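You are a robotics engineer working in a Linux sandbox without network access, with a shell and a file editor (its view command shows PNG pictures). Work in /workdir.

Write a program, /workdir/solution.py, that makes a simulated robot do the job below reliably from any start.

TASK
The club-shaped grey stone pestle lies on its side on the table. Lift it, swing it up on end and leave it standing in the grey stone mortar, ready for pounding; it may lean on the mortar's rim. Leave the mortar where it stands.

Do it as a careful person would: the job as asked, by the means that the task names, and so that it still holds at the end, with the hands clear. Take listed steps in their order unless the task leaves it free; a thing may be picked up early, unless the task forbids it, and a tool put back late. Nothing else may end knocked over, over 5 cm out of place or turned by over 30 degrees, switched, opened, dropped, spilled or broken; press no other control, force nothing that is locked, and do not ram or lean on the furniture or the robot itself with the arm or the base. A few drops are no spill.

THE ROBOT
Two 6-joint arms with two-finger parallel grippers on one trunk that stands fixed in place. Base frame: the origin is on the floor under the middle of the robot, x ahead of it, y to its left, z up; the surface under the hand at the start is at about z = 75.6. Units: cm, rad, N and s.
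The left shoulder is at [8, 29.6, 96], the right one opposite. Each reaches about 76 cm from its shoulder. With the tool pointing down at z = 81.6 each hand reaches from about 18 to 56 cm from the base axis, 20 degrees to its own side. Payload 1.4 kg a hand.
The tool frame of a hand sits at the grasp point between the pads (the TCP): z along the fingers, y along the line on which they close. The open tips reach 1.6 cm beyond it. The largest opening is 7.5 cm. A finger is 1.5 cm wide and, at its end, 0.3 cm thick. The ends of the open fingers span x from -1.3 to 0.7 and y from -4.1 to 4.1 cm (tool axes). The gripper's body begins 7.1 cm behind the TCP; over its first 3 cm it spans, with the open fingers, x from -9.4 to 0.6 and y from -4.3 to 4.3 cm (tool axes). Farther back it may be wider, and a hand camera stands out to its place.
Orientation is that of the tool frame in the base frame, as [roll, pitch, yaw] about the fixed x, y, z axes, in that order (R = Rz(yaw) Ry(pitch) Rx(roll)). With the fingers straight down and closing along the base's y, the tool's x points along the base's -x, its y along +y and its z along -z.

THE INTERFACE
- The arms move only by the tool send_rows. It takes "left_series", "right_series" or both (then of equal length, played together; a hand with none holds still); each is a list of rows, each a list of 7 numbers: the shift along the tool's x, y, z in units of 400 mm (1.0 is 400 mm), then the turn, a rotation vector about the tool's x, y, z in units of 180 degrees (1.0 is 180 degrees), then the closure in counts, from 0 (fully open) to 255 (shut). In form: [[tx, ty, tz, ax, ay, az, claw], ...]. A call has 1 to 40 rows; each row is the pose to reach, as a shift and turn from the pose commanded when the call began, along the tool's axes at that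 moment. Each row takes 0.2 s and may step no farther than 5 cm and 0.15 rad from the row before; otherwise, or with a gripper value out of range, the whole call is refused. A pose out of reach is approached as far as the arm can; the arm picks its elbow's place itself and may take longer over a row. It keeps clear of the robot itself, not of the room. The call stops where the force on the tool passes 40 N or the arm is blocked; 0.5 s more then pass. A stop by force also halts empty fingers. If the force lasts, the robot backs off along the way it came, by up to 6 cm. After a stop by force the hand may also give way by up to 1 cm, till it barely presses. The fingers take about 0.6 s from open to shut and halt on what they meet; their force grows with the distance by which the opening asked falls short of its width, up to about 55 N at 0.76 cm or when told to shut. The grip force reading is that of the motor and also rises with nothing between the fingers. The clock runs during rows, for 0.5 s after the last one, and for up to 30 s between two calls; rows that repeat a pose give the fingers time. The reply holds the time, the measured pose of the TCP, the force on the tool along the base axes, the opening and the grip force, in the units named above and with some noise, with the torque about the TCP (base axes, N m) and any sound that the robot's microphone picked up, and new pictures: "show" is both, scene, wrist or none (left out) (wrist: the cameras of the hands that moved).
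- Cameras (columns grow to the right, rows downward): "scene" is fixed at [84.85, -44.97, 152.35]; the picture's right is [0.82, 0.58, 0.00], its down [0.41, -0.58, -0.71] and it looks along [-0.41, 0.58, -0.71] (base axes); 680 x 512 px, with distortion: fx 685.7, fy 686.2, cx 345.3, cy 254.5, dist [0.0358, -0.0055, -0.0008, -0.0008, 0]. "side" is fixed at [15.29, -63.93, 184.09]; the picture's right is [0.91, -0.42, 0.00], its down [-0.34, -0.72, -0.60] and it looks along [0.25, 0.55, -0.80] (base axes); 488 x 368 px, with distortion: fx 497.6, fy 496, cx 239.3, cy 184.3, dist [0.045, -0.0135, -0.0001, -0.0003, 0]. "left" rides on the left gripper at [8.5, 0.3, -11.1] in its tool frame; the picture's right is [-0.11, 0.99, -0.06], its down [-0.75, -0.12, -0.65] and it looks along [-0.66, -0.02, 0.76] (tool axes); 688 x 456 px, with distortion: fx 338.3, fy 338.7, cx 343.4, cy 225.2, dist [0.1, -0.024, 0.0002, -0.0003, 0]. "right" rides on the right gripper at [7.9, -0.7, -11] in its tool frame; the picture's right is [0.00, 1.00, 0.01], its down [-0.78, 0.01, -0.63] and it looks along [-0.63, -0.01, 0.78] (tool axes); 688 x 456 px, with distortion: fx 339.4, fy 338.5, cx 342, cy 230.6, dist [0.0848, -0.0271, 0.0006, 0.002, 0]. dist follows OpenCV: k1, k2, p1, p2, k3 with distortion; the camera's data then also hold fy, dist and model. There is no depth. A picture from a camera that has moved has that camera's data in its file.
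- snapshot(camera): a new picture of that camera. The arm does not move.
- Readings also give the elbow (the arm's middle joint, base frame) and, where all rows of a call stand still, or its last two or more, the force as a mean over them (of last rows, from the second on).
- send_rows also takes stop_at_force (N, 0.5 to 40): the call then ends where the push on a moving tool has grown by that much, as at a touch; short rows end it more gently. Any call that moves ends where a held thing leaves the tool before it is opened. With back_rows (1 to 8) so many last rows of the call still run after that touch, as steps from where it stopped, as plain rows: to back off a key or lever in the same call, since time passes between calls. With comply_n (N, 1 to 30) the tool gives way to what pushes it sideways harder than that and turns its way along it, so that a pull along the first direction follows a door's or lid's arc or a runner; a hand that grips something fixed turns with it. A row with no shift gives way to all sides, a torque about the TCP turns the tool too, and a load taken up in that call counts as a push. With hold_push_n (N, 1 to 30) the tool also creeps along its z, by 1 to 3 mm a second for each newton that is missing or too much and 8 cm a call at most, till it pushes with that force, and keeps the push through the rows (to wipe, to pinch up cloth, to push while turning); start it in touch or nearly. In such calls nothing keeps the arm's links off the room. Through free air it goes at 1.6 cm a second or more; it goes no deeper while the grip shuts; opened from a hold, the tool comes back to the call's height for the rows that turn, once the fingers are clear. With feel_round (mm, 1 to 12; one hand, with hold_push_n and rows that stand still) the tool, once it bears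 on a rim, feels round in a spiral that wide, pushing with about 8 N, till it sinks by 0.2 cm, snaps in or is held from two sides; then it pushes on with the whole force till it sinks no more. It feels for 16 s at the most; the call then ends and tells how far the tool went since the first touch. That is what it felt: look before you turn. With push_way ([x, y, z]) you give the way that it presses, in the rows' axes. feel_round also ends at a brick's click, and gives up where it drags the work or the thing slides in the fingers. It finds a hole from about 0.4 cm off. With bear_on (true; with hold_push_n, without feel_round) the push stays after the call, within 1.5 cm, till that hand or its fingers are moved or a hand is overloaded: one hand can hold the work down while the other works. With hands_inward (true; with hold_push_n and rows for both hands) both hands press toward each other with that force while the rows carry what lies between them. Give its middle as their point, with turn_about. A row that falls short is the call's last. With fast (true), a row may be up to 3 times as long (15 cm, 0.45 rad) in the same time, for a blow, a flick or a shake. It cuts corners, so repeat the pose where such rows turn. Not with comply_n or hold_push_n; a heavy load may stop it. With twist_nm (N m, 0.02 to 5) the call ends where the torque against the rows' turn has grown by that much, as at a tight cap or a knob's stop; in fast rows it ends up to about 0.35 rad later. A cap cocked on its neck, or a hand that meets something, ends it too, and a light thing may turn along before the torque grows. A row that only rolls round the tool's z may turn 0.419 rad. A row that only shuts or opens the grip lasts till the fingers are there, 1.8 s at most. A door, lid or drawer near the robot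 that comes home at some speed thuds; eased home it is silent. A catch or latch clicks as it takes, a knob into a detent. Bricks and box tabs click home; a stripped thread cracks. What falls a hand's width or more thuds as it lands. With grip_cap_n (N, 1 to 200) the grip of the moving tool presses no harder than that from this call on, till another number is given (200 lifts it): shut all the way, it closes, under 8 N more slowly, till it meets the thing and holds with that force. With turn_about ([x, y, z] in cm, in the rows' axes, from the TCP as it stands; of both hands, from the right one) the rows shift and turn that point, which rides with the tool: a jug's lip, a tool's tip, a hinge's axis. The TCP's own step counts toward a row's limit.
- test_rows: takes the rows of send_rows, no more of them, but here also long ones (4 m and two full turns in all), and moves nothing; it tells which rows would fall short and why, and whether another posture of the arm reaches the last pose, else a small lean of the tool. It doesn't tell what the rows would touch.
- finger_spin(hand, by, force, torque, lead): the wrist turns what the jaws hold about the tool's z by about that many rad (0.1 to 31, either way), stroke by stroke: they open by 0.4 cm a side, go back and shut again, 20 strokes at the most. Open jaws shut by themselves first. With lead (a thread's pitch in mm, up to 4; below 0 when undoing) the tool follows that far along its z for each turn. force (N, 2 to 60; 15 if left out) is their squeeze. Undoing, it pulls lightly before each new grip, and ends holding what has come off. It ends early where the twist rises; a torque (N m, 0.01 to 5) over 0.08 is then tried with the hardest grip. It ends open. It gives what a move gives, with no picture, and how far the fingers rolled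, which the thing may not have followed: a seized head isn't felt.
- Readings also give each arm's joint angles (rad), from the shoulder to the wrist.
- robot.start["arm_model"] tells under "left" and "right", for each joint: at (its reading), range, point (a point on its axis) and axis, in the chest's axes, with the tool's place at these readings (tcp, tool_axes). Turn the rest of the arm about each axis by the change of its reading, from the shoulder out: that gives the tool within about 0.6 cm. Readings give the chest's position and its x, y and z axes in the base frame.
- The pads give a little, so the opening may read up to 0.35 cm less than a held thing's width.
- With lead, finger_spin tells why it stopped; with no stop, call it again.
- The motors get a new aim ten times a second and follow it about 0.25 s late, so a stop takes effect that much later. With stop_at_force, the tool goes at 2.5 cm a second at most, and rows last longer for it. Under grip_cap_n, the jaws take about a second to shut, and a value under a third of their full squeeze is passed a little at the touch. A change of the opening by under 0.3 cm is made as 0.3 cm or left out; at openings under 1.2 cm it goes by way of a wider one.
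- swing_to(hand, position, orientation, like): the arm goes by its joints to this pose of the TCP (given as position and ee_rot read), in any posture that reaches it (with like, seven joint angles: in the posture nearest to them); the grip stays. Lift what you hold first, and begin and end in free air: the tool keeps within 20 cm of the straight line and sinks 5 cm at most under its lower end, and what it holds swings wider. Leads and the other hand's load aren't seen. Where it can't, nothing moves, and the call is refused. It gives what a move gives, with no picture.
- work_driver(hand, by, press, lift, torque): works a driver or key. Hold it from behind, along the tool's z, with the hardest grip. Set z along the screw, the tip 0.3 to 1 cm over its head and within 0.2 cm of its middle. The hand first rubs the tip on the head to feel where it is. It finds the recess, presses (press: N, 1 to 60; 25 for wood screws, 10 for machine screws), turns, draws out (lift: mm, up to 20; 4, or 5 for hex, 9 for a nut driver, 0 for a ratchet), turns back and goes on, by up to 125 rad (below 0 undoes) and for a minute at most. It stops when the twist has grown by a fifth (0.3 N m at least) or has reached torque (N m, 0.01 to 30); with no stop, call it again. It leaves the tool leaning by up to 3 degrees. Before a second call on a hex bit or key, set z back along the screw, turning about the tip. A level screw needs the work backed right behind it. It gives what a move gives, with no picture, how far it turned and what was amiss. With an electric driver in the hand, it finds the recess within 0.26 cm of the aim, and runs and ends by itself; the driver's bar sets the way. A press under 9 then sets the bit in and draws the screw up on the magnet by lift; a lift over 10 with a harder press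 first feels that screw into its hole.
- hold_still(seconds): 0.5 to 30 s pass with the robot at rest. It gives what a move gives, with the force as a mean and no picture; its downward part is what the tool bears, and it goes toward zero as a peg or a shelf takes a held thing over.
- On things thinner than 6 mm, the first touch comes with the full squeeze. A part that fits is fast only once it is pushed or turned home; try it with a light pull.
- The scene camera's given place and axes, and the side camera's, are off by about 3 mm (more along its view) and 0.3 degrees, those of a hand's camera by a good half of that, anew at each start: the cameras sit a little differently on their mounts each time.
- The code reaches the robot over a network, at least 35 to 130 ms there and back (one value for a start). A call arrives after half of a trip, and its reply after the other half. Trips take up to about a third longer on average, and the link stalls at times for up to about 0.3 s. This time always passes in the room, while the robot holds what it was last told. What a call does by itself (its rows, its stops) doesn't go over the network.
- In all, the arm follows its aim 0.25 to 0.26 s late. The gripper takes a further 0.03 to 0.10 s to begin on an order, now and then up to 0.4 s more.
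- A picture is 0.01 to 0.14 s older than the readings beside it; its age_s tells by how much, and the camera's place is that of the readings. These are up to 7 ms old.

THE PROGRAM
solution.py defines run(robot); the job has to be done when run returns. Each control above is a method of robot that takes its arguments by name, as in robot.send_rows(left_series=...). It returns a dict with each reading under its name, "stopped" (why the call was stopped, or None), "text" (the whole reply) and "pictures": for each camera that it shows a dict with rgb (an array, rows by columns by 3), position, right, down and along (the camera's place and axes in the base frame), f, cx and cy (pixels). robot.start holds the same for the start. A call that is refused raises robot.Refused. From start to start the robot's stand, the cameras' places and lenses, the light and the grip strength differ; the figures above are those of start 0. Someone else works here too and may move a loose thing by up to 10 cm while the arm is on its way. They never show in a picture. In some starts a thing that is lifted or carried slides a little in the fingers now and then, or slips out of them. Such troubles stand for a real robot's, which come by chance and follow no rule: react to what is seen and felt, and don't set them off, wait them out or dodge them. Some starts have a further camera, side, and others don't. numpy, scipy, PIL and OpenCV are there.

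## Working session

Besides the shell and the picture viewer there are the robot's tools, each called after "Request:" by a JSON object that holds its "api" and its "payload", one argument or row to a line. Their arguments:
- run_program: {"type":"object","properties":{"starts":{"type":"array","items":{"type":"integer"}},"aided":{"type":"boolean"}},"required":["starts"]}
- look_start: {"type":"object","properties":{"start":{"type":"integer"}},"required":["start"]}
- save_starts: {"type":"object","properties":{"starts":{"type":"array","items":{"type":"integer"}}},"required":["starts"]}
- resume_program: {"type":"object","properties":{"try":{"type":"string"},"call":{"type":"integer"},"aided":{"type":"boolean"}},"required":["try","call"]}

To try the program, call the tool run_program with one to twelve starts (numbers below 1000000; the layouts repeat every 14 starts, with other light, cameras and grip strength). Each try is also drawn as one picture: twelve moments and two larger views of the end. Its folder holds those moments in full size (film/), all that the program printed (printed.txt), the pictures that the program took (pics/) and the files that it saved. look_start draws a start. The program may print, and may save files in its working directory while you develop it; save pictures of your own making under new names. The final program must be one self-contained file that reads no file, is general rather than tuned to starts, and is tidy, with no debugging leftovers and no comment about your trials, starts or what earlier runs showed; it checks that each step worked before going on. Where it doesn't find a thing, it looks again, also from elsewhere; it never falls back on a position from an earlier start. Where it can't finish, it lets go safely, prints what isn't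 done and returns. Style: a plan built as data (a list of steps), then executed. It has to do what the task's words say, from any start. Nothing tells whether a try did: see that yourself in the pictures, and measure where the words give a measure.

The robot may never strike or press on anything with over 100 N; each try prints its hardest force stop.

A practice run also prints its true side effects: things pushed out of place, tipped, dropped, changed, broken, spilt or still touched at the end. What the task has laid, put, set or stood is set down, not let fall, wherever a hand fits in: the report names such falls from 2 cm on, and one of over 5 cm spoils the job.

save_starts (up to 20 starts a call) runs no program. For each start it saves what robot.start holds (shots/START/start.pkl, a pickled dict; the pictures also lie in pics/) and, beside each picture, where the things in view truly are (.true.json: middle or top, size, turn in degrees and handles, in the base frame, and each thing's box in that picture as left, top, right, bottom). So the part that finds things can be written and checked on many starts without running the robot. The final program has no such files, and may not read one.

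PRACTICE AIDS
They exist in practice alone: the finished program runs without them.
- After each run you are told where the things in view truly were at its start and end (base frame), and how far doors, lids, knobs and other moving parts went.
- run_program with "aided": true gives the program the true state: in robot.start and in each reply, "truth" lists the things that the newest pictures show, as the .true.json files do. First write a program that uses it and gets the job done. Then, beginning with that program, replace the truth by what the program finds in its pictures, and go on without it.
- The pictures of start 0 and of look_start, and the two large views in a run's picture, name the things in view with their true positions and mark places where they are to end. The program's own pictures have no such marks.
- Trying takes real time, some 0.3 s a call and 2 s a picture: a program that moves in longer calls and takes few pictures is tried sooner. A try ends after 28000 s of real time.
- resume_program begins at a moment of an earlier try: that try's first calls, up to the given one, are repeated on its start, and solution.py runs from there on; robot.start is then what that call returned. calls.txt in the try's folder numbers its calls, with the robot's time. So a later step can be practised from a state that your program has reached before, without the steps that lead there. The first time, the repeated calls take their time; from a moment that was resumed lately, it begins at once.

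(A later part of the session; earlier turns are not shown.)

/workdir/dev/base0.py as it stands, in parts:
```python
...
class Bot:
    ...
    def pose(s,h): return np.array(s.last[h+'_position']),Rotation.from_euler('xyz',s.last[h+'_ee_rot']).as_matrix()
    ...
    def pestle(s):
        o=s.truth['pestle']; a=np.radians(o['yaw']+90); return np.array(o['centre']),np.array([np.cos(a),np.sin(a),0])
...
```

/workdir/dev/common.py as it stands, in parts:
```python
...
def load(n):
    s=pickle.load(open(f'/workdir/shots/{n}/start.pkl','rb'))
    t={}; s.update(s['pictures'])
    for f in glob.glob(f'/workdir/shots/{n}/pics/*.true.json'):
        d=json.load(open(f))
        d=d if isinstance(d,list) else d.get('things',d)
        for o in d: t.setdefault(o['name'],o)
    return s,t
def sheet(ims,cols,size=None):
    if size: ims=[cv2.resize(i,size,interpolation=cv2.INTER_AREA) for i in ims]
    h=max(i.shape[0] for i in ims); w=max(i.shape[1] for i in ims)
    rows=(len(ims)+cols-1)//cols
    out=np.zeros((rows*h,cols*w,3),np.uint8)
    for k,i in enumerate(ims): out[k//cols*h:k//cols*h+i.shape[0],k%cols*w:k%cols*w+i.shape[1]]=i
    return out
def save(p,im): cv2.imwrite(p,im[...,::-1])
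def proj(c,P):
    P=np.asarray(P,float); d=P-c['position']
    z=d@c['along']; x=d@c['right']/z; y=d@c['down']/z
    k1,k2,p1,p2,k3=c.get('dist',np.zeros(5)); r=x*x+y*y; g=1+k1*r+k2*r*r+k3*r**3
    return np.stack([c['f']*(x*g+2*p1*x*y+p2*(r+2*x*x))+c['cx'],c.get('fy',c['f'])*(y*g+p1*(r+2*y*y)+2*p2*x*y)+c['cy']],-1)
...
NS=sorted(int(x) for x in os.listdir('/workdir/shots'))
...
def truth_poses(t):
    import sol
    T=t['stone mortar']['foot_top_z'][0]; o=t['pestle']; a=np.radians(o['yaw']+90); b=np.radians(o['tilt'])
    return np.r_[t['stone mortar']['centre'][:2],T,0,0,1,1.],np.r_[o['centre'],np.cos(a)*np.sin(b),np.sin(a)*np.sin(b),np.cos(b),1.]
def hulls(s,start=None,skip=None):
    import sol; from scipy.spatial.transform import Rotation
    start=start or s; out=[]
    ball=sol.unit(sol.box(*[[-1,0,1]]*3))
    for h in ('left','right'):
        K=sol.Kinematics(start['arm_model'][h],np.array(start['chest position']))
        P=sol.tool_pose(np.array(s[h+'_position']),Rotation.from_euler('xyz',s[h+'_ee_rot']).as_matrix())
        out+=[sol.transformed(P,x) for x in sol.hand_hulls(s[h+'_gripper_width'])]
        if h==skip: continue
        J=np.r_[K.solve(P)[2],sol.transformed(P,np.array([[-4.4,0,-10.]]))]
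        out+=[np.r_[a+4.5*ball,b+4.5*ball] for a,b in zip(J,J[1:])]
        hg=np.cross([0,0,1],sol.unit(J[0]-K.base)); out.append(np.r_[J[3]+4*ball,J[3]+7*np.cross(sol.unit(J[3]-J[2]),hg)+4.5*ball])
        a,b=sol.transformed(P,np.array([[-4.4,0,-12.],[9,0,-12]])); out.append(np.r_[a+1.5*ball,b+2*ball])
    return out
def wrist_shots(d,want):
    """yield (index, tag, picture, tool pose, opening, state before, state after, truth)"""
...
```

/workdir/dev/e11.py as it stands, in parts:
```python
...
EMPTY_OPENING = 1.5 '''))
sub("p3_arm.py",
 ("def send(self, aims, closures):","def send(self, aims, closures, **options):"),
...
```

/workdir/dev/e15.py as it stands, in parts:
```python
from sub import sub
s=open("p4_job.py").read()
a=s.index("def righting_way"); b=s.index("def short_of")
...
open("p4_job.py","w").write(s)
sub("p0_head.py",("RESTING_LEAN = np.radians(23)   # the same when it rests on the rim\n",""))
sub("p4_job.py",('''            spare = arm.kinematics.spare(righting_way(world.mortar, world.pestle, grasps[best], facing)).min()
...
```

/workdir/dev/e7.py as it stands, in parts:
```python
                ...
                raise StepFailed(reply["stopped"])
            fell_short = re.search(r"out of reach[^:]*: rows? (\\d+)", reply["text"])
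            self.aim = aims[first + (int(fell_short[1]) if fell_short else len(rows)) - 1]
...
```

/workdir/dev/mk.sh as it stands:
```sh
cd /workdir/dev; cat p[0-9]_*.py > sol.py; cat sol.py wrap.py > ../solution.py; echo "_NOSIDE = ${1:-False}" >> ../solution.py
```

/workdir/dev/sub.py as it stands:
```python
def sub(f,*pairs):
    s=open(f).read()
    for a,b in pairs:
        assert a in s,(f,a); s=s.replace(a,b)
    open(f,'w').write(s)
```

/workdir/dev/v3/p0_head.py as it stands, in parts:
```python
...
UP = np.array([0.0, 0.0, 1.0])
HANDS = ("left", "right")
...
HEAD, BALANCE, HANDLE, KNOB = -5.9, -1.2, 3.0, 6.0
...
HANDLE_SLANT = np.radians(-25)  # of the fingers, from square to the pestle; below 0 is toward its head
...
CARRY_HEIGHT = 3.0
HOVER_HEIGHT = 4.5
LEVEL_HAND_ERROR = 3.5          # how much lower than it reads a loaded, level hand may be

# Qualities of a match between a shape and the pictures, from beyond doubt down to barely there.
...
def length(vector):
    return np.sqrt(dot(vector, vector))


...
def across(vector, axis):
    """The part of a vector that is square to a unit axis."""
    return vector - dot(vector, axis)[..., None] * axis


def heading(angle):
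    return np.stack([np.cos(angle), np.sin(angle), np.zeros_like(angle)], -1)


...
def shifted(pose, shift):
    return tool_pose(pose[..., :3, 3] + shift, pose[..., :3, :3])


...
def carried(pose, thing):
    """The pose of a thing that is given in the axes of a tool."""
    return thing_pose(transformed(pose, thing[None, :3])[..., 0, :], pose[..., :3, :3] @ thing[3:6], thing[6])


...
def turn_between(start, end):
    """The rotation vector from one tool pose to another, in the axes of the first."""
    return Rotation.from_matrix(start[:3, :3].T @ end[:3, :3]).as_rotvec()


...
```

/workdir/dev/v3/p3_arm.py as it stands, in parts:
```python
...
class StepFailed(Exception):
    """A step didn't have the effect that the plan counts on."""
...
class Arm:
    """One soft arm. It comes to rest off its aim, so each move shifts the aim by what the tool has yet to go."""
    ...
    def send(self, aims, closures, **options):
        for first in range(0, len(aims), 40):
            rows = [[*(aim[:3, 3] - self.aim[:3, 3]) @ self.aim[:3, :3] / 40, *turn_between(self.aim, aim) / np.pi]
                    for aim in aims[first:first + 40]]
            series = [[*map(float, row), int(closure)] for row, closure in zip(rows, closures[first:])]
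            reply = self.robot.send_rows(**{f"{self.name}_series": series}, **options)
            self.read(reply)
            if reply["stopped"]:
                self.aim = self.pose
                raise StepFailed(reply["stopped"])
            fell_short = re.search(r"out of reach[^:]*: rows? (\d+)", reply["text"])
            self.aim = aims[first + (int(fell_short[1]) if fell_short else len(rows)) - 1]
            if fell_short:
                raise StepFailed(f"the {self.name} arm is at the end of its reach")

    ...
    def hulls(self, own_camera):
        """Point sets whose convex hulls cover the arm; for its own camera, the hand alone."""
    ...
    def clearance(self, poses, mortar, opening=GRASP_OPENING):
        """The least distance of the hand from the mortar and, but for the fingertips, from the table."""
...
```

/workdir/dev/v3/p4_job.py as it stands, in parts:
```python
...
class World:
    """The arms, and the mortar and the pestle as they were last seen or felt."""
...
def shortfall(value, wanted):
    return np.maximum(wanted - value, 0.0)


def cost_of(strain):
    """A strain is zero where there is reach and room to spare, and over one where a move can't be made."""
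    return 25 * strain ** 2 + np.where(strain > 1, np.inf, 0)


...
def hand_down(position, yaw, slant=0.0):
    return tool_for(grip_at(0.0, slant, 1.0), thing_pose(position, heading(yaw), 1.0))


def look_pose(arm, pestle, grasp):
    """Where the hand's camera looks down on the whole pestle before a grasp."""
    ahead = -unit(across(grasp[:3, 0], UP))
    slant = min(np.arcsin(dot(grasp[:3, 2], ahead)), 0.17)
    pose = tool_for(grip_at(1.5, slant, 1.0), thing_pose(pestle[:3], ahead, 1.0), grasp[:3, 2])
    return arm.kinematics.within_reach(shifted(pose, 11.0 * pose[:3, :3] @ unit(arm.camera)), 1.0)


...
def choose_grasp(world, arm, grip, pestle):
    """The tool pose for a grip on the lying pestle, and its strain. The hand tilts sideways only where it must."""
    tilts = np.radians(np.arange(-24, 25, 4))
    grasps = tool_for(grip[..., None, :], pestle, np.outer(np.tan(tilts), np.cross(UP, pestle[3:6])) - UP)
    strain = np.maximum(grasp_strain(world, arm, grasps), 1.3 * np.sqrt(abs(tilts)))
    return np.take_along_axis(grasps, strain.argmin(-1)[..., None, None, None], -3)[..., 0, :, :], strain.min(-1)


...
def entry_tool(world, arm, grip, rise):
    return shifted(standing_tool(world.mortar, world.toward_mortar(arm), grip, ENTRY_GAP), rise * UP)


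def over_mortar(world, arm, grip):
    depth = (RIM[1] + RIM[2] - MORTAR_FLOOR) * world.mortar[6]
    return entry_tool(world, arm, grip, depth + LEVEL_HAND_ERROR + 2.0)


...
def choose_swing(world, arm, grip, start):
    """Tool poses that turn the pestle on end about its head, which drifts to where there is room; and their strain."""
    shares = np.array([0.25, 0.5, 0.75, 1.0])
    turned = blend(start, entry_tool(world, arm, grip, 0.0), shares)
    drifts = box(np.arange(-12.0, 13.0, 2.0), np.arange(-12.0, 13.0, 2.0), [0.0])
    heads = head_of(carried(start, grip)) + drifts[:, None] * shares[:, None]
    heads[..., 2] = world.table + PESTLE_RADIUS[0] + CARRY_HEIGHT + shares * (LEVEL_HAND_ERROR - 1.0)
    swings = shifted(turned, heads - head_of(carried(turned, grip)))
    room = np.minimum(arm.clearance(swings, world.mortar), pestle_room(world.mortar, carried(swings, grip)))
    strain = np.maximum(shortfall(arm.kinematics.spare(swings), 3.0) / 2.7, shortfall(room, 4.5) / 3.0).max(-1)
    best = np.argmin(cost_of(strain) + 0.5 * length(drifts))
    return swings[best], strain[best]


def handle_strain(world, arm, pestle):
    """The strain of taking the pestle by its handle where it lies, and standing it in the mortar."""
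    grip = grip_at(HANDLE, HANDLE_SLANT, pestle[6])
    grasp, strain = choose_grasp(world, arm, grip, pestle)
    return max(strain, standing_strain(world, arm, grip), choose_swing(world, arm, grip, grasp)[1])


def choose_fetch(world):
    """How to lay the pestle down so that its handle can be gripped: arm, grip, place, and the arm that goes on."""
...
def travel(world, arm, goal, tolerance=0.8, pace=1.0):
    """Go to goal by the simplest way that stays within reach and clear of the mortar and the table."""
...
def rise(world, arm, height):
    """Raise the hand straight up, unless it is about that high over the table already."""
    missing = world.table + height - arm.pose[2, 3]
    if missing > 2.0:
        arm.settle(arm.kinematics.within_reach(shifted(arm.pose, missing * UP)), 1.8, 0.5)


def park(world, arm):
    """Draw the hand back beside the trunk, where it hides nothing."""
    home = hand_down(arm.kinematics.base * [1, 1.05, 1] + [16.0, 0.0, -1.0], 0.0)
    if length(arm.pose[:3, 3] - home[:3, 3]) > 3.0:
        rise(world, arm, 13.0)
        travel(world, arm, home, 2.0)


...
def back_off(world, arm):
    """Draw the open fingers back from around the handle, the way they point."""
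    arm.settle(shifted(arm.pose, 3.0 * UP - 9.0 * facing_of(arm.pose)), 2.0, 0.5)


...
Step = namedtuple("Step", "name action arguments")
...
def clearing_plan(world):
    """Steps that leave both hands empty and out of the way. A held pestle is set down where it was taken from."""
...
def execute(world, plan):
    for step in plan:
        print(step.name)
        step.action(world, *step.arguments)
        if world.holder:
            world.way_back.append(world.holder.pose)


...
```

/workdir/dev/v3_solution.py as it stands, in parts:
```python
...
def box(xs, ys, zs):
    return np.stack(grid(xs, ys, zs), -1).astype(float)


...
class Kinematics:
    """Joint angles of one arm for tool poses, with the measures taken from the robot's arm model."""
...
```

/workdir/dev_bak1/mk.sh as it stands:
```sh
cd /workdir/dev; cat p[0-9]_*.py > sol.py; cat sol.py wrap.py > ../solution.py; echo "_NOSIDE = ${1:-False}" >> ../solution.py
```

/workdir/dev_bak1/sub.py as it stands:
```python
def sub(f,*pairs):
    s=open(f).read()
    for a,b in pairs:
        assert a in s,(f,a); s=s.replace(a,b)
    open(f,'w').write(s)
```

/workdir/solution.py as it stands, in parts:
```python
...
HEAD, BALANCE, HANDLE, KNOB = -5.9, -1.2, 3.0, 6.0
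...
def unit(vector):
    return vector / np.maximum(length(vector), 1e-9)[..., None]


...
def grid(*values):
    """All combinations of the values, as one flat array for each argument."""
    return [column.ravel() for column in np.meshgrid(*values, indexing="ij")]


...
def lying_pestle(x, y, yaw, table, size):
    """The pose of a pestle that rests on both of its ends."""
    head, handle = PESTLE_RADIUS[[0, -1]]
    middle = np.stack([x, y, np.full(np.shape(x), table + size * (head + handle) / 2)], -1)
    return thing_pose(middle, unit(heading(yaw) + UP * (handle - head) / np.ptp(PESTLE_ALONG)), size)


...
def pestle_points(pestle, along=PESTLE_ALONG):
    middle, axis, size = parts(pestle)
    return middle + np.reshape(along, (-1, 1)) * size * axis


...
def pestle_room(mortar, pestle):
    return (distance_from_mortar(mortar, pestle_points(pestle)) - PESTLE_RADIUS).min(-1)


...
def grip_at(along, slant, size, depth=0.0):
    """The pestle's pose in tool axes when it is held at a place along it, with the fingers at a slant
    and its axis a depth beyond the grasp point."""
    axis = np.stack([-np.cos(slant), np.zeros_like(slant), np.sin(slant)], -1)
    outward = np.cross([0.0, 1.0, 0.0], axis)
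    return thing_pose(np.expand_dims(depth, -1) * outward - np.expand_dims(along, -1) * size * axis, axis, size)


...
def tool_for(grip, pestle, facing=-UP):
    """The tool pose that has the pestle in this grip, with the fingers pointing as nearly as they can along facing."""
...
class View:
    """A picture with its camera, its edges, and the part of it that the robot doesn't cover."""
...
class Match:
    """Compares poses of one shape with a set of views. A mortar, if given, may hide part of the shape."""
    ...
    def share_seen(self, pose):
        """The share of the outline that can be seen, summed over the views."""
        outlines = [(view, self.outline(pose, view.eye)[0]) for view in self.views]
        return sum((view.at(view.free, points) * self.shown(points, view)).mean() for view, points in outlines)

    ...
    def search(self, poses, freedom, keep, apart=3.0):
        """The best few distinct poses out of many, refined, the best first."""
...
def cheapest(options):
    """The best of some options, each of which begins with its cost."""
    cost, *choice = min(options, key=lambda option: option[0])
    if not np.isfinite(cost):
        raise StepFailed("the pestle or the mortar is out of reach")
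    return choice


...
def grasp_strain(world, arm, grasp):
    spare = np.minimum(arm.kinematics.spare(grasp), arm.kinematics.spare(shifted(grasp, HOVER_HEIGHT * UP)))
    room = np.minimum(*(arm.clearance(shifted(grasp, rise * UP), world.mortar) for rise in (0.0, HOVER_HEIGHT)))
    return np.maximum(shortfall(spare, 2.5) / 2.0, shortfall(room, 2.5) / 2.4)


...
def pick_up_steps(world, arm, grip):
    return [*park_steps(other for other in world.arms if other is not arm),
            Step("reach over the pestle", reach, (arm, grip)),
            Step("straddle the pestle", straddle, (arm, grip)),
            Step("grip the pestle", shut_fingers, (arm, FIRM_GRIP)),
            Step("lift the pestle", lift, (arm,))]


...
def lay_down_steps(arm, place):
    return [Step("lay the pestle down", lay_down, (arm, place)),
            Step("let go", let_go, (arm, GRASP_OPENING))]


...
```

```bash
cd /workdir/dev && export OMP_NUM_THREADS=1 OPENBLAS_NUM_THREADS=1 && python - <<'E'
from common import *; import sol
np.set_printoptions(precision=2,suppress=True,linewidth=200)
s,t=load(0)
for h in ('left','right'):
    K=sol.Kinematics(s['arm_model'][h],np.array(s['chest position'])); print(K.base,K.wrist,K.links,'\n',K.limits)
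# plan views of the strip beside and in front of the robot, from whichever saved camera shows most of it
ims=[]
for lay in range(14):
    best=None
    for n in [n for n in NS if n%14==lay]:
        s,t=load(n); T=t['stone mortar']['foot_top_z'][0]
        xs,ys=np.arange(70,-5,-0.45),np.arange(75,-75,-0.45); P=sol.box(xs,ys,[T]).reshape(len(xs),len(ys),3)
        for c in ('scene','side'):
            if c in s:
                im=cv2.remap(s[c]['rgb'],np.float32(proj(s[c],P)),None,cv2.INTER_LINEAR); cov=(im.max(-1)>0).mean()
                if best is None or cov>best[0]: best=(cov,im)
    im=best[1].copy()
    for y in (43,-43): cv2.circle(im,(int((75-y)/.45),int((70-19)/.45)),int(11/.45),(255,0,0),1)
    cv2.putText(im,str(lay),(3,14),0,0.5,(0,255,255),1); ims.append(im)
save('a.png',sheet(ims,4))
E
```

```text
[ 6.02 29.99 96.  ] [ -4.4   -0.   -16.64] [ 2.   26.4  25.23  7.39] 
 [[-3.02 -3.11 -0.21 -1.3  -1.54 -2.06]
 [ 2.58  0.49  2.81  1.78  1.54  2.06]]
[  6.02 -30.01  96.  ] [ -4.39  -0.01 -16.63] [ 2.   26.4  25.22  7.4 ] 
 [[-2.58 -3.11 -0.21 -1.3  -1.54 -2.06]
 [ 3.02  0.49  2.81  1.78  1.54  2.06]]
```

View /workdir/dev/a.png

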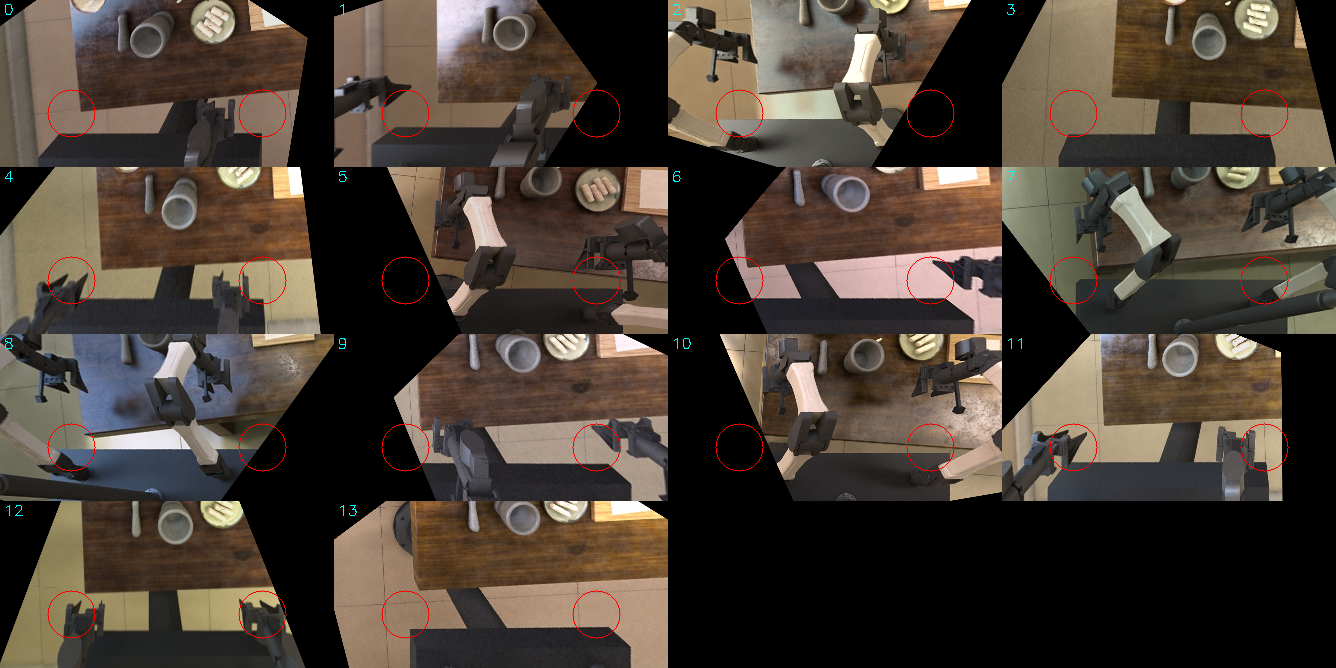

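```bash
cd /workdir/dev && export OMP_NUM_THREADS=1 OPENBLAS_NUM_THREADS=1 && python - <<'E'
from sub import sub
sub('p4_job.py',
('''    """Draw the hand back beside the trunk, where it hides nothing."""
    home = hand_down(arm.kinematics.base * [1, 1.05, 1] + [16.0, 0.0, -1.0], 0.0)
''','''    """Draw the hand back and out to its side, where it hides nothing and leaves the other arm room."""
    outward = PARKING_YAW * np.sign(arm.kinematics.base[1])
    home = hand_down(arm.kinematics.base + 16.0 * heading(outward) - UP, outward)
'''),
('''    room = np.minimum(arm.clearance(swings, world.mortar), pestle_room(world.mortar, carried(swings, grip)))
''','''    pestles = carried(swings, grip)
    room = np.minimum(arm.clearance(swings, world.mortar), pestle_room(world.mortar, pestles))
'''),
('''    best = np.argmin(cost_of(strain) + 0.5 * length(drifts))
''','''    bare_below = world.bare_table.room(pestles[..., :3]).min(-1)
    best = np.argmin(cost_of(strain) + 0.5 * length(drifts) + 0.8 * shortfall(bare_below, 14.0))
'''))
sub('p3_arm.py',
('''rows? (\\d+)", reply["text"])''','''rows? (\\d+).*", reply["text"])'''),
('''raise StepFailed(f"the {self.name} arm is at the end of its reach")''','''raise StepFailed(f"{self.name} hand {fell_short[0]}")'''))
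sub('p0_head.py',('''HOVER_HEIGHT = 4.5
''','''HOVER_HEIGHT = 4.5
PARKING_YAW = 0.85              # by which an idle arm is turned outward
'''))
E
sh mk.sh; python - <<'E'
from common import *; from sol import *
np.set_printoptions(precision=2,suppress=True,linewidth=200)
for yaw in (0.0,0.85):
    R=[]
    for n in NS:
        s,t=load(n); m,p=truth_poses(t)
        class F: start=s
        arms=[Arm(F,h) for h in HANDS]
        for a in arms: o=yaw*np.sign(a.kinematics.base[1]); a.pose=hand_down(a.kinematics.base+16*heading(o)-UP,o)
        v=View(s['scene'],[h for a in arms for h in a.hulls(False)]); M=Match(pestle_outline,[v])
        R.append([Match(mortar_outline,[v]).share_seen(m),M.share_seen(p)]+[M.share_seen(lying_pestle(x,y,2.5,m[2],1.)) for x,y in ((45,10),(38,8),(45,20),(42,-10))])
    print(yaw,(np.array(R)<0.7).sum(0))
E
cat > h5.py <<'E'

# ---- test the plans for many pestle poses against test_rows; only the first parking moves the robot
def run(robot):
    import collections
    world = World(robot)
    with _cl.redirect_stdout(None): execute(world, clearing_plan(world) + [Step("", survey, ())])
    p0, rng, count = world.pestle.copy(), np.random.default_rng(0), collections.Counter()
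    home = {a: (a.pose.copy(), a.aim.copy()) for a in world.arms}; way = []
    for a in world.arms:
        def settle(goal, *x, a=a): a.pose = goal; way.append((_sys._getframe(1).f_code.co_name[:4] + ':' + tag[0], goal))
        a.settle = settle
    tag = ['']
    def pick(arm, grip):
        g = choose_grasp(world, arm, grip, world.pestle)[0]
        tag[0] = 'look'; rise(world, arm, 8.0); travel(world, arm, look_pose(arm, world.pestle, g)); tag[0] = 'grasp'
        for h in (HOVER_HEIGHT, 0, 3.5): arm.settle(shifted(g, h * UP))
        world.holder, world.grip = arm, grip
    def test(arm, what):
        aim = home[arm][1]
        rows = [[*map(float, (p[:3, 3] - aim[:3, 3]) @ aim[:3, :3] / 40), *map(float, turn_between(aim, p) / np.pi), 0] for _, p in way]
        try: text = robot.test_rows(**{arm.name + '_series': rows})['text']
        except robot.Refused as e: text = 'refused ' + str(e)[:60]
        count[text[:12]] += 1
        if 'fall short' in text:
            k = int(re.search(r'row (\d+)', text)[1]); print(what, np.round(np.r_[p[:2], np.arctan2(p[4], p[3])], 1), way[k - 1][0], way[k - 1][1][:3, 3].round(), text[0], text[text.index('('):][:75])
        way.clear(); arm.pose = home[arm][0]; world.holder = None
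    for i in range(40):
        xy = p0[:2] + 10 * np.sqrt(rng.random()) * heading(rng.uniform(0, 7))[:2] if i % 2 else rng.uniform([33, -22], [58, 26])
        yaw = np.arctan2(p0[4], p0[3]) + rng.normal(0, .4) if i % 2 else rng.uniform(0, 2 * np.pi)
        p = world.pestle = lying_pestle(*xy, yaw, world.mortar[2], 1.0)
        if length(pestle_points(p)[:, :2] - world.mortar[:2]).min() < 7.7: continue
        arm = min(world.arms, key=lambda arm: handle_strain(world, arm, p))
        if handle_strain(world, arm, p) > 0.6:
            try: f, grip, place, arm = choose_fetch(world)
            except StepFailed: count['no plan'] += 1; print('no plan', np.round(np.r_[p[:2], yaw, pestle_room(world.mortar, p)], 1)); continue
            pick(f, grip); tag[0] = 'carry'; travel(world, f, shifted(tool_for(grip, place), 3 * UP)); f.settle(tool_for(grip, place))
            world.holder = None; world.pestle = place
            if f is arm: pick(arm, grip_at(HANDLE, HANDLE_SLANT, 1.0))
            else: tag[0] = 'park'; park(world, f)
            test(f, 'fetch')
        grip = grip_at(HANDLE, HANDLE_SLANT, 1.0); pick(arm, grip); tag[0] = 'swing'
        for s in choose_swing(world, arm, grip, arm.pose)[0]: arm.settle(s)
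        goal = over_mortar(world, arm, grip); tag[0] = 'over'
        for s in (shifted(goal, across(arm.pose[:3, 3] - goal[:3, 3], UP)), goal, entry_tool(world, arm, grip, 0.0)): arm.settle(s)
        world.holder = None; back_off(world, arm); tag[0] = 'park'; park(world, arm); test(arm, 'stand')
    print(dict(count))
E
cat h5.py >> ../solution.py
```

```text
0.0 [0 0 5 5 6 4]
0.85 [0 0 0 1 3 0]
```

Request:
{"api": "run_program", "payload": {
  "starts": [1,2,3],
  "aided": true
}}

```text
start 1: the program ran to its end; ended at 69 s after 63 calls; force stops 0; side effects: none; picture: runs/034_start1/film.png
truly, at the start (base frame, cm): pestle middle [59.4, 4.9, 77.9], turned -89.0 degrees; stone mortar middle [58.9, -10.2, 80.7], turned -100.0 degrees; spring roll middle [65.3, -40.2, 78.0], turned -49.0 degrees; spring roll middle [68.8, -39.3, 78.0], turned -42.0 degrees; spring roll middle [69.8, -36.0, 78.0], turned -45.0 degrees; dinner plate middle [69.1, -37.4, 77.3], turned -44.0 degrees; garlic clove middle [69.9, -20.1, 76.7], turned -58.0 degrees; spring roll middle [72.8, -34.5, 78.0], turned -38.0 degrees; spring roll wrapper middle [65.1, -65.1, 77.9], its own corners [[55.9, -57.3, 77.9], [57.3, -74.2, 77.9], [74.3, -72.8, 77.9], [72.9, -55.9, 77.9]], 100% lying open; rolling board middle [65.1, -65.1, 77.1], turned -89.0 degrees
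truly, at the end (base frame, cm): pestle middle [59.4, 4.9, 77.9], turned -89.0 degrees; stone mortar middle [58.9, -10.2, 80.7], turned -100.0 degrees
fetch [48.2 13.  -2.9] trav:look [48. 13. 89.] l (row 9: joint 6 at its end (1 is at the shoulder); short by 2.8 cm and 2.00
stand [48.2 13.  -2.9] trav:look [48. 13. 89.] l (row 2: joint 6 at its end (1 is at the shoulder); short by 10.5 cm and 1.9
no plan [67.7 -0.1  0.   2. ]
fetch [38.  23.2  2.3] trav:look [42. 13. 89.] l (row 8: joint 6 at its end (1 is at the shoulder); short by 3.4 cm and 2.07
stand [38.  23.2  2.3] trav:look [42. 13. 89.] l (row 2: joint 6 at its end (1 is at the shoulder); short by 9.6 cm and 1.92
fetch [44.  23.8  3.1] trav:look [45. 13. 89.] l (row 8: joint 6 at its end (1 is at the shoulder); short by 3.4 cm and 2.04
stand [44.  23.8  3.1] trav:look [45. 13. 89.] l (row 2: joint 6 at its end (1 is at the shoulder); short by 10.0 cm and 1.9
stand [34.  13.1 -2.4] trav:look [35. 13. 89.] l (row 2: joint 6 at its end (1 is at the shoulder); short by 8.7 cm and 1.97
{'every row is': 52, 'left hand wo': 7, 'no plan': 1}

start 2: the program ran to its end; ended at 70 s after 75 calls; force stops 0; side effects: none; picture: runs/034_start2/film.png
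truly, at the start (base frame, cm): pestle middle [65.1, 12.3, 78.6], turned -85.0 degrees; stone mortar middle [67.6, -4.3, 81.3], turned -67.0 degrees; spring roll middle [69.1, -21.9, 78.7], turned -129.0 degrees; spring roll middle [70.7, -25.3, 78.7], turned -122.0 degrees; dinner plate middle [72.6, -25.2, 78.0], turned -124.0 degrees; spring roll middle [74.1, -25.7, 78.7], turned -125.0 degrees; spring roll middle [76.1, -28.4, 78.7], turned -118.0 degrees; garlic clove middle [77.2, -11.9, 77.4], turned -54.0 degrees
truly, at the end (base frame, cm): pestle middle [65.1, 12.3, 78.6], turned -85.0 degrees; stone mortar middle [67.6, -4.3, 81.3], turned -67.0 degrees
fetch [48.2 13.  -2.9] trav:look [48. 13. 90.] l (row 9: joint 6 at its end (1 is at the shoulder); short by 2.9 cm and 2.00
stand [48.2 13.  -2.9] trav:look [48. 13. 90.] l (row 2: joint 6 at its end (1 is at the shoulder); short by 10.5 cm and 1.8
fetch [61.5  8.3  0.7] trav:look [61.  9. 90.] l (row 2: joint 6 at its end (1 is at the shoulder); short by 13.6 cm and 2.0
stand [47.9 -5.8  2.5] trav:look [48. -6. 90.] r (row 2: joint 6 at its end (1 is at the shoulder); short by 12.3 cm and 2.0
stand [34.  13.1 -2.4] trav:look [35. 13. 90.] l (row 2: joint 6 at its end (1 is at the shoulder); short by 8.7 cm and 1.97
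{'every row is': 66, 'left hand wo': 4, 'right hand w': 1}

start 3: the program ran to its end; ended at 69 s after 74 calls; force stops 0; side effects: none; picture: runs/034_start3/film.png
truly, at the start (base frame, cm): pestle middle [61.2, -0.6, 77.3], turned -94.0 degrees; stone mortar middle [60.3, -17.2, 80.0], turned -76.0 degrees
truly, at the end (base frame, cm): pestle middle [61.2, -0.6, 77.3], turned -94.0 degrees; stone mortar middle [60.3, -17.2, 80.0], turned -76.0 degrees
fetch [48.2 13.  -2.9] trav:look [45.  7. 88.] l (row 9: joint 6 at its end (1 is at the shoulder); short by 2.7 cm and 1.99
stand [48.2 13.  -2.9] trav:look [45.  7. 88.] l (row 2: joint 6 at its end (1 is at the shoulder); short by 11.0 cm and 1.8
fetch [50.2 -3.3  0.8] trav:carry [45. -1. 81.] r (row 5: joint 6 at its end (1 is at the shoulder); short by 2.7 cm and 2.32
stand [50.2 -3.3  0.8] trav:look [45.  1. 88.] r (row 2: joint 6 at its end (1 is at the shoulder); short by 13.5 cm and 2.1
fetch [56.9 -5.1  0.5] trav:look [56. -2. 88.] l (row 2: joint 6 at its end (1 is at the shoulder); short by 15.2 cm and 2.1
stand [47.9 -5.8  2.5] trav:look [49. -5. 88.] r (row 2: joint 6 at its end (1 is at the shoulder); short by 12.5 cm and 2.0
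fetch [60.6  8.9  0.7] trav:look [60.  9. 88.] l (row 2: joint 6 at its end (1 is at the shoulder); short by 13.6 cm and 2.0
fetch [ 41.4 -14.8   2.8] trav:look [45. -1. 88.] r (row 9: joint 6 at its end (1 is at the shoulder); short by 4.5 cm and 2.12
stand [ 41.4 -14.8   2.8] trav:look [45. -1. 88.] r (row 2: joint 6 at its end (1 is at the shoulder); short by 12.7 cm and 1.9
fetch [ 43.1 -12.5   0.6] trav:carry [45. -2. 81.] r (row 5: joint 6 at its end (1 is at the shoulder); short by 5.9 cm and 2.25
stand [ 43.1 -12.5   0.6] trav:look [45. -1. 88.] r (row 2: joint 6 at its end (1 is at the shoulder); short by 13.2 cm and 2.1
fetch [44.  23.8  3.1] trav:look [45.  9. 88.] l (row 8: joint 6 at its end (1 is at the shoulder); short by 2.9 cm and 1.99
stand [44.  23.8  3.1] trav:look [45.  9. 88.] l (row 2: joint 6 at its end (1 is at the shoulder); short by 10.6 cm and 1.8
stand [34.  13.1 -2.4] trav:look [34. 13. 88.] l (row 2: joint 6 at its end (1 is at the shoulder); short by 8.8 cm and 1.99
{'every row is': 56, 'left hand wo': 7, 'right hand w': 7}
```

```bash
cd /workdir/dev && python - <<'E'
from sub import sub
sub('h5.py',("        try: text = robot","""        for a, b in zip(rows, rows[1:]):
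            v = np.array(b[3:6]); b[3:6] = map(float, min(v, v - 2 * unit(v), key=lambda u: length(u - a[3:6])))
        try: text = robot"""))
E
sh mk.sh; cat h5.py >> ../solution.py
```

```text
(no output)
```

Request:
{"api": "run_program", "payload": {
  "starts": [1,3,7,13],
  "aided": true
}}

```text
start 1: the program ran to its end; ended at 70 s after 63 calls; force stops 0; side effects: none; picture: runs/035_start1/film.png
truly, at the start (base frame, cm): pestle middle [59.4, 4.9, 77.9], turned -89.0 degrees; stone mortar middle [58.9, -10.2, 80.7], turned -100.0 degrees; spring roll middle [65.3, -40.2, 78.0], turned -49.0 degrees; spring roll middle [68.8, -39.3, 78.0], turned -42.0 degrees; spring roll middle [69.8, -36.0, 78.0], turned -45.0 degrees; dinner plate middle [69.1, -37.4, 77.3], turned -44.0 degrees; garlic clove middle [69.9, -20.1, 76.7], turned -58.0 degrees; spring roll middle [72.8, -34.5, 78.0], turned -38.0 degrees; spring roll wrapper middle [65.1, -65.1, 77.9], its own corners [[55.9, -57.3, 77.9], [57.3, -74.2, 77.9], [74.3, -72.8, 77.9], [72.9, -55.9, 77.9]], 100% lying open; rolling board middle [65.1, -65.1, 77.1], turned -89.0 degrees
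truly, at the end (base frame, cm): pestle middle [59.4, 4.9, 77.9], turned -89.0 degrees; stone mortar middle [58.9, -10.2, 80.7], turned -100.0 degrees
no plan [67.7 -0.1  0.   2. ]
fetch [38.  23.2  2.3] trav:look [42. 13. 89.] l (row 8: joint 6 at its end (1 is at the shoulder); short by 3.4 cm and 2.07
fetch [44.  23.8  3.1] trav:look [45. 13. 89.] l (row 8: joint 6 at its end (1 is at the shoulder); short by 3.4 cm and 2.04
{'every row is': 57, 'no plan': 1, 'left hand wo': 2}

start 3: the program ran to its end; ended at 71 s after 74 calls; force stops 0; side effects: none; picture: runs/035_start3/film.png
truly, at the start (base frame, cm): pestle middle [61.2, -0.6, 77.3], turned -94.0 degrees; stone mortar middle [60.3, -17.2, 80.0], turned -76.0 degrees
truly, at the end (base frame, cm): pestle middle [61.2, -0.6, 77.3], turned -94.0 degrees; stone mortar middle [60.3, -17.2, 80.0], turned -76.0 degrees
fetch [44.  23.8  3.1] trav:look [45.  9. 88.] l (row 8: joint 6 at its end (1 is at the shoulder); short by 2.9 cm and 1.99
{'every row is': 69, 'left hand wo': 1}

start 7: the program ran to its end; ended at 69 s after 71 calls; force stops 0; side effects: none; picture: runs/035_start7/film.png
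truly, at the start (base frame, cm): pestle middle [62.6, 10.4, 76.8], turned -85.0 degrees; stone mortar middle [64.9, -5.6, 79.5], turned -78.0 degrees
truly, at the end (base frame, cm): pestle middle [62.6, 10.4, 76.8], turned -85.0 degrees; stone mortar middle [64.9, -5.6, 79.5], turned -78.0 degrees
no plan [70.8  4.9  0.1  2. ]
{'every row is': 67, 'no plan': 1}

start 13: the program ran to its end; ended at 70 s after 71 calls; force stops 0; side effects: none; picture: runs/035_start13/film.png
truly, at the start (base frame, cm): pestle middle [64.9, 14.0, 77.1], turned -87.0 degrees; stone mortar middle [67.2, -1.7, 79.8], turned -89.0 degrees; spring roll middle [65.8, -24.8, 77.1], turned -118.0 degrees; spring roll middle [68.0, -27.8, 77.1], turned -111.0 degrees; dinner plate middle [69.8, -27.4, 76.4], turned -113.0 degrees; spring roll middle [71.3, -27.6, 77.1], turned -114.0 degrees; spring roll middle [73.8, -29.9, 77.1], turned -107.0 degrees; garlic clove middle [76.1, -10.6, 75.8], turned -57.0 degrees; spring roll wrapper middle [72.7, -55.7, 77.1], its own corners [[63.3, -48.2, 77.1], [65.3, -65.1, 77.1], [82.2, -63.2, 77.1], [80.2, -46.3, 77.1]], 100% lying open; rolling board middle [72.7, -55.7, 76.2], turned -87.0 degrees
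truly, at the end (base frame, cm): pestle middle [64.9, 14.0, 77.1], turned -87.0 degrees; stone mortar middle [67.2, -1.7, 79.8], turned -89.0 degrees
no plan [73.1  8.4  0.1  2. ]
{'every row is': 67, 'no plan': 1}
```

```bash
cd /workdir/dev && cat > h6.py <<'E'

# ---- first lay the pestle at an awkward place, then do the job from there
_job, _n = job_plan, [0]
def job_plan(world):
    if _n[0]: return _job(world)
    spots = {(59, -10): (37.7, 7.6, 2.5), (60, -17): (44., 21., 3.1), (65, -6): (40., -8., 0.9), (61, 2): (35., 13., -2.4), (66, -2): (52., 6., 1.6)}
    x, y, yaw = spots[min(spots, key=lambda k: length(world.mortar[:2] - k))]
    place = lying_pestle(x, y, yaw, world.mortar[2], world.pestle[6]); options = []
    for arm in world.arms:
        for square in (0.0, np.pi):
            along, slant = grid(np.arange(-6.2, 6.0, 0.5), np.radians(np.arange(-45, 46, 3)))
            grips = grip_at(along, square + slant, place[6]); strain = choose_grasp(world, arm, grips, world.pestle)[1]
            c = cost_of(strain) + 2 * abs(along - BALANCE) + 4 * abs(slant) + cost_of(grasp_strain(world, arm, np.array([tool_for(g, place) for g in grips])))
            options.append((c.min(), arm, grips[c.argmin()]))
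    arm, grip = cheapest(options)
    def again(world): _n[0] = 1; raise StepFailed('laid at the test place')
    return pick_up_steps(world, arm, grip) + [Step("carry", carry, (arm, place))] + lay_down_steps(arm, place) + [Step('', again, ())]
ROUNDS = 6
E
sh mk.sh; cat h6.py >> ../solution.py
```

```text
(no output)
```

Request:
{"api": "run_program", "payload": {
  "starts": [1,3,7,14,12],
  "aided": true
}}

```text
start 1: the program ran to its end; ended at 324 s after 162 calls; force stops 0; side effects: none; picture: runs/036_start1/film.png
truly, at the start (base frame, cm): pestle middle [59.4, 4.9, 77.9], turned -89.0 degrees; stone mortar middle [58.9, -10.2, 80.7], turned -100.0 degrees; spring roll middle [65.3, -40.2, 78.0], turned -49.0 degrees; spring roll middle [68.8, -39.3, 78.0], turned -42.0 degrees; spring roll middle [69.8, -36.0, 78.0], turned -45.0 degrees; dinner plate middle [69.1, -37.4, 77.3], turned -44.0 degrees; garlic clove middle [69.9, -20.1, 76.7], turned -58.0 degrees; spring roll middle [72.8, -34.5, 78.0], turned -38.0 degrees; spring roll wrapper middle [65.1, -65.1, 77.9], its own corners [[55.9, -57.3, 77.9], [57.3, -74.2, 77.9], [74.3, -72.8, 77.9], [72.9, -55.9, 77.9]], 100% lying open; rolling board middle [65.1, -65.1, 77.1], turned -89.0 degrees
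truly, at the end (base frame, cm): pestle middle [55.0, -11.8, 86.0], turned -54.0 degrees; stone mortar middle [58.8, -10.2, 80.7], turned -99.0 degrees; spring roll middle [65.3, -40.2, 78.0], turned -49.0 degrees

start 3: the program ran to its end; ended at 49 s after 14 calls; force stops 0; side effects: none; picture: runs/036_start3/film.png
truly, at the start (base frame, cm): pestle middle [61.2, -0.6, 77.3], turned -94.0 degrees; stone mortar middle [60.3, -17.2, 80.0], turned -76.0 degrees
truly, at the end (base frame, cm): pestle middle [61.2, -0.6, 77.3], turned -94.0 degrees; stone mortar middle [60.3, -17.2, 80.0], turned -76.0 degrees

start 7: the program ran to its end; ended at 123 s after 40 calls; force stops 0; side effects: none; picture: runs/036_start7/film.png
truly, at the start (base frame, cm): pestle middle [62.6, 10.4, 76.8], turned -85.0 degrees; stone mortar middle [64.9, -5.6, 79.5], turned -78.0 degrees
truly, at the end (base frame, cm): pestle middle [62.6, 10.4, 76.8], turned -85.0 degrees; stone mortar middle [64.9, -5.6, 79.5], turned -78.0 degrees

start 14: the program ran to its end; ended at 218 s after 118 calls; force stops 0; side effects: none; picture: runs/036_start14/film.png
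truly, at the start (base frame, cm): pestle middle [57.8, 18.0, 77.3], turned -84.0 degrees; stone mortar middle [60.8, 1.6, 80.0], turned -76.0 degrees; spring roll middle [60.4, -21.4, 77.3], turned -123.0 degrees; spring roll middle [58.9, -18.0, 77.3], turned -130.0 degrees; dinner plate middle [62.3, -21.3, 76.6], turned -125.0 degrees; spring roll middle [63.7, -21.9, 77.3], turned -126.0 degrees; spring roll middle [65.7, -24.6, 77.3], turned -119.0 degrees; spring roll wrapper middle [69.6, -51.1, 77.3], its own corners [[59.8, -44.2, 77.3], [62.7, -60.9, 77.3], [79.4, -58.1, 77.3], [76.5, -41.3, 77.3]], 100% lying open; rolling board middle [69.6, -51.1, 76.5], turned -84.0 degrees; garlic clove middle [70.4, -5.9, 76.0], turned -53.0 degrees
truly, at the end (base frame, cm): pestle middle [57.3, 3.7, 85.3], turned -118.0 degrees; stone mortar middle [60.8, 1.6, 80.0], turned -76.0 degrees

start 12: the program ran to its end; ended at 282 s after 77 calls; force stops 0; side effects: none; picture: runs/036_start12/film.png
truly, at the start (base frame, cm): pestle middle [64.0, 13.9, 77.8], turned -88.0 degrees; stone mortar middle [66.0, -2.4, 80.6], turned -90.0 degrees; spring roll middle [65.2, -21.5, 77.9], turned -121.0 degrees; spring roll middle [67.3, -24.6, 77.9], turned -114.0 degrees; dinner plate middle [69.1, -24.3, 77.2], turned -116.0 degrees; spring roll middle [70.7, -24.6, 77.9], turned -117.0 degrees; spring roll middle [73.1, -27.0, 77.9], turned -110.0 degrees; garlic clove middle [75.0, -10.8, 76.6], turned -57.0 degrees; spring roll wrapper middle [71.3, -55.9, 77.8], its own corners [[62.0, -48.3, 77.8], [63.7, -65.2, 77.8], [80.7, -63.4, 77.8], [78.9, -46.5, 77.8]], 100% lying open; rolling board middle [71.3, -55.9, 77.0], turned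 -88.0 degrees
truly, at the end (base frame, cm): pestle middle [64.0, 13.9, 77.8], turned -88.0 degrees; stone mortar middle [66.0, -2.4, 80.6], turned -90.0 degrees
```

```bash
cd /workdir/runs && for d in 036_*; do echo $d; grep -h "^That\|^Done\|^Not\|^fetch\|Error" $d/out.txt | sed 's/  */ /g' | cut -c1-170; grep -h "lean_on_rim" $d/out.txt | tail -1 | awk '{print "stood by", $5}'; done
```

```text
036_start1
That didn't work: right hand out of reach, approached as far as the arm can: row 4 (row 4: joint 4 at its end (1 is at the shoulder); short by 0.2 cm and 0.052 rad)
That didn't work: laid at the test place
That didn't work: right hand out of reach, approached as far as the arm can: row 15 (row 15: the arm would meet the robot's body; short by 1.9 cm and 0.087 rad)
That didn't work: right hand out of reach, approached as far as the arm can: row 2 (row 2: the arm would meet the robot's body; short by 1.1 cm and 0.052 rad)
That didn't work: right hand out of reach, approached as far as the arm can: row 1 (row 1: the arm would meet the robot's body; short by 0.3 cm and 0.017 rad)
That didn't work: right hand out of reach, approached as far as the arm can: row 1 (row 1: the arm would meet the robot's body; short by 0.3 cm and 0.017 rad)
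Not done: the pestle isn't seen standing in the mortar (right hand out of reach, approached as far as the arm can: row 1 (row 1: the arm would meet the robot's body; shor
Not done either: the hands aren't clear (right hand out of reach, approached as far as the arm can: row 2 (row 2: the arm would meet the robot's body; short by 1.2 cm and
stood by r
036_start12
That didn't work: the pestle doesn't lie where it was seen
That didn't work: the pestle doesn't lie where it was seen
That didn't work: the pestle doesn't lie where it was seen
That didn't work: the pestle or the mortar is out of reach
That didn't work: the pestle or the mortar is out of reach
That didn't work: the pestle or the mortar is out of reach
Not done: the pestle isn't seen standing in the mortar (the pestle or the mortar is out of reach).
036_start14
That didn't work: laid at the test place
Done: the pestle stands in the mortar, leaning 21 degrees.
stood by l
036_start3
That didn't work: the pestle or the mortar is out of reach
That didn't work: the pestle or the mortar is out of reach
That didn't work: the pestle or the mortar is out of reach
That didn't work: the pestle or the mortar is out of reach
That didn't work: the pestle or the mortar is out of reach
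That didn't work: the pestle or the mortar is out of reach
Not done: the pestle isn't seen standing in the mortar (the pestle or the mortar is out of reach).
036_start7
That didn't work: the planned grip doesn't suit the way the pestle lies
That didn't work: the planned grip doesn't suit the way the pestle lies
That didn't work: the planned grip doesn't suit the way the pestle lies
That didn't work: the planned grip doesn't suit the way the pestle lies
That didn't work: the planned grip doesn't suit the way the pestle lies
That didn't work: the planned grip doesn't suit the way the pestle lies
Not done: the pestle isn't seen standing in the mortar (the planned grip doesn't suit the way the pestle lies).
```

```bash
cd /workdir/runs && f(){ sed 's/  */ /g; s/lead \[[^]]*\] F \[[^]]*\]//' | cut -c1-130; }; grep -B3 -A1 -m1 "joint 4" 036_start1/out.txt | f; echo; grep -A14 "^back off" 036_start1/out.txt | f; echo ---7; grep "^sight\|^That\|^survey" 036_start7/out.txt | head -9 | f; echo ---12;  grep "^sight\|^That\|^survey\|reach/travel" 036_start12/out.txt | head -9 | f; cd ../dev; python - <<'E'
from common import *
L=pickle.load(open('/workdir/runs/036_start1/log.pkl','rb')); r=L[-1][1]; print(r['right_position'],r['right_ee_rot'],r['right_joint angles'])
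ims=[p['rgb'] for d in ('036_start12','036_start7') for i,tag,p,*_ in list(wrist_shots(d,'sight_grasp'))[:1]]
f=sorted(glob.glob('/workdir/runs/036_start1/film/*'))[-1]; ims.append(cv2.imread(f)[...,::-1])
save('a.png',sheet(ims,3,(460,320)))
E
```

```text
carry
 . 21 carry/travel/settle/move 55.0 r [38.95, 6.23, 82.63]  3.06 
 . 22 carry/travel/settle/move 56.5 r [38.3, 6.24, 82.73]  3.06 
That didn't work: right hand out of reach, approached as far as the arm can: row 4 (row 4: joint 4 at its end (1 is at the shoulde
take the pestle back

back off
 . 157 back_off/settle/move 316.2 r [44.61, -15.7, 90.93]  7.45 
draw the right hand back
 . 158 park/travel/settle/move 319.9 r [26.85, -30.41, 93.2]  7.45 
That didn't work: right hand out of reach, approached as far as the arm can: row 15 (row 15: the arm would meet the robot's body; 
draw the left hand back
draw the right hand back
 . 159 park/travel/settle/move 321.0 r [26.85, -30.41, 93.2]  7.45 
That didn't work: right hand out of reach, approached as far as the arm can: row 2 (row 2: the arm would meet the robot's body; sh
draw the left hand back
draw the right hand back
 . 160 park/travel/settle/move 321.8 r [26.85, -30.41, 93.2]  7.45 
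That didn't work: right hand out of reach, approached as far as the arm can: row 1 (row 1: the arm would meet the robot's body; sh
draw the left hand back
draw the right hand back
---7
survey None [65.01 -5.68 75.75 0. 0. 1. 0.99] 0.9168038086760562 [62.67 10.17 77.32 0.99 0.09 -0.04 1. ]
sight [61.44 10.41 76.44 -0.97 -0.17 -0.16 0.99] 0.60597789123398
That didn't work: the planned grip doesn't suit the way the pestle lies
sight [62.87 8.43 78.28 1. 0.01 0.01 1. ] 0.6223167145284905
That didn't work: the planned grip doesn't suit the way the pestle lies
sight [61.25 10.49 75.77 -0.98 -0.2 -0.03 0.98] 0.6523249867565679
That didn't work: the planned grip doesn't suit the way the pestle lies
sight [62.84 8.46 78.24 1. 0.01 0.01 1. ] 0.6337685510922709
That didn't work: the planned grip doesn't suit the way the pestle lies
---12
survey None [66.18 -2.56 76.22 0. 0. 1. 1.01] 0.6650132651893645 [64.04 13.83 77.65 1. 0.04 -0.04 1.01]
 . 5 reach/travel/settle/move 24.2 r [55.62, 10.65, 83.56]  7.5 
sight [63.64 14.1 77.53 0.99 0.09 -0.08 1.02] 0.5662610176281686
sight [63.97 13.93 77.51 0.99 0.08 -0.1 1.03] 0.34772141270096
That didn't work: the pestle doesn't lie where it was seen
survey None [66.18 -2.56 76.22 0. 0. 1. 1.01] 0.4634339333521381 [64.04 13.83 77.65 1. 0.04 -0.04 1.01]
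survey left [63.98 -1.56 76. 0. 0. 1. 0.97] 0.4634339333521381 [64.04 13.83 77.65 1. 0.04 -0.04 1.01]
survey right [62.45 -2.71 76. 0. 0. 1. 0.95] 0.4634339333521381 [64.04 13.83 77.65 1. 0.04 -0.04 1.01]
 . 22 reach/travel/settle/move 87.5 r [55.9, 10.62, 83.18]  6.01 
[26.85, -30.41, 93.2] [2.841, 0.578, 2.566] [-0.129, -0.726, 0.0, 2.573, 0.653, 1.529, 0.37]
```

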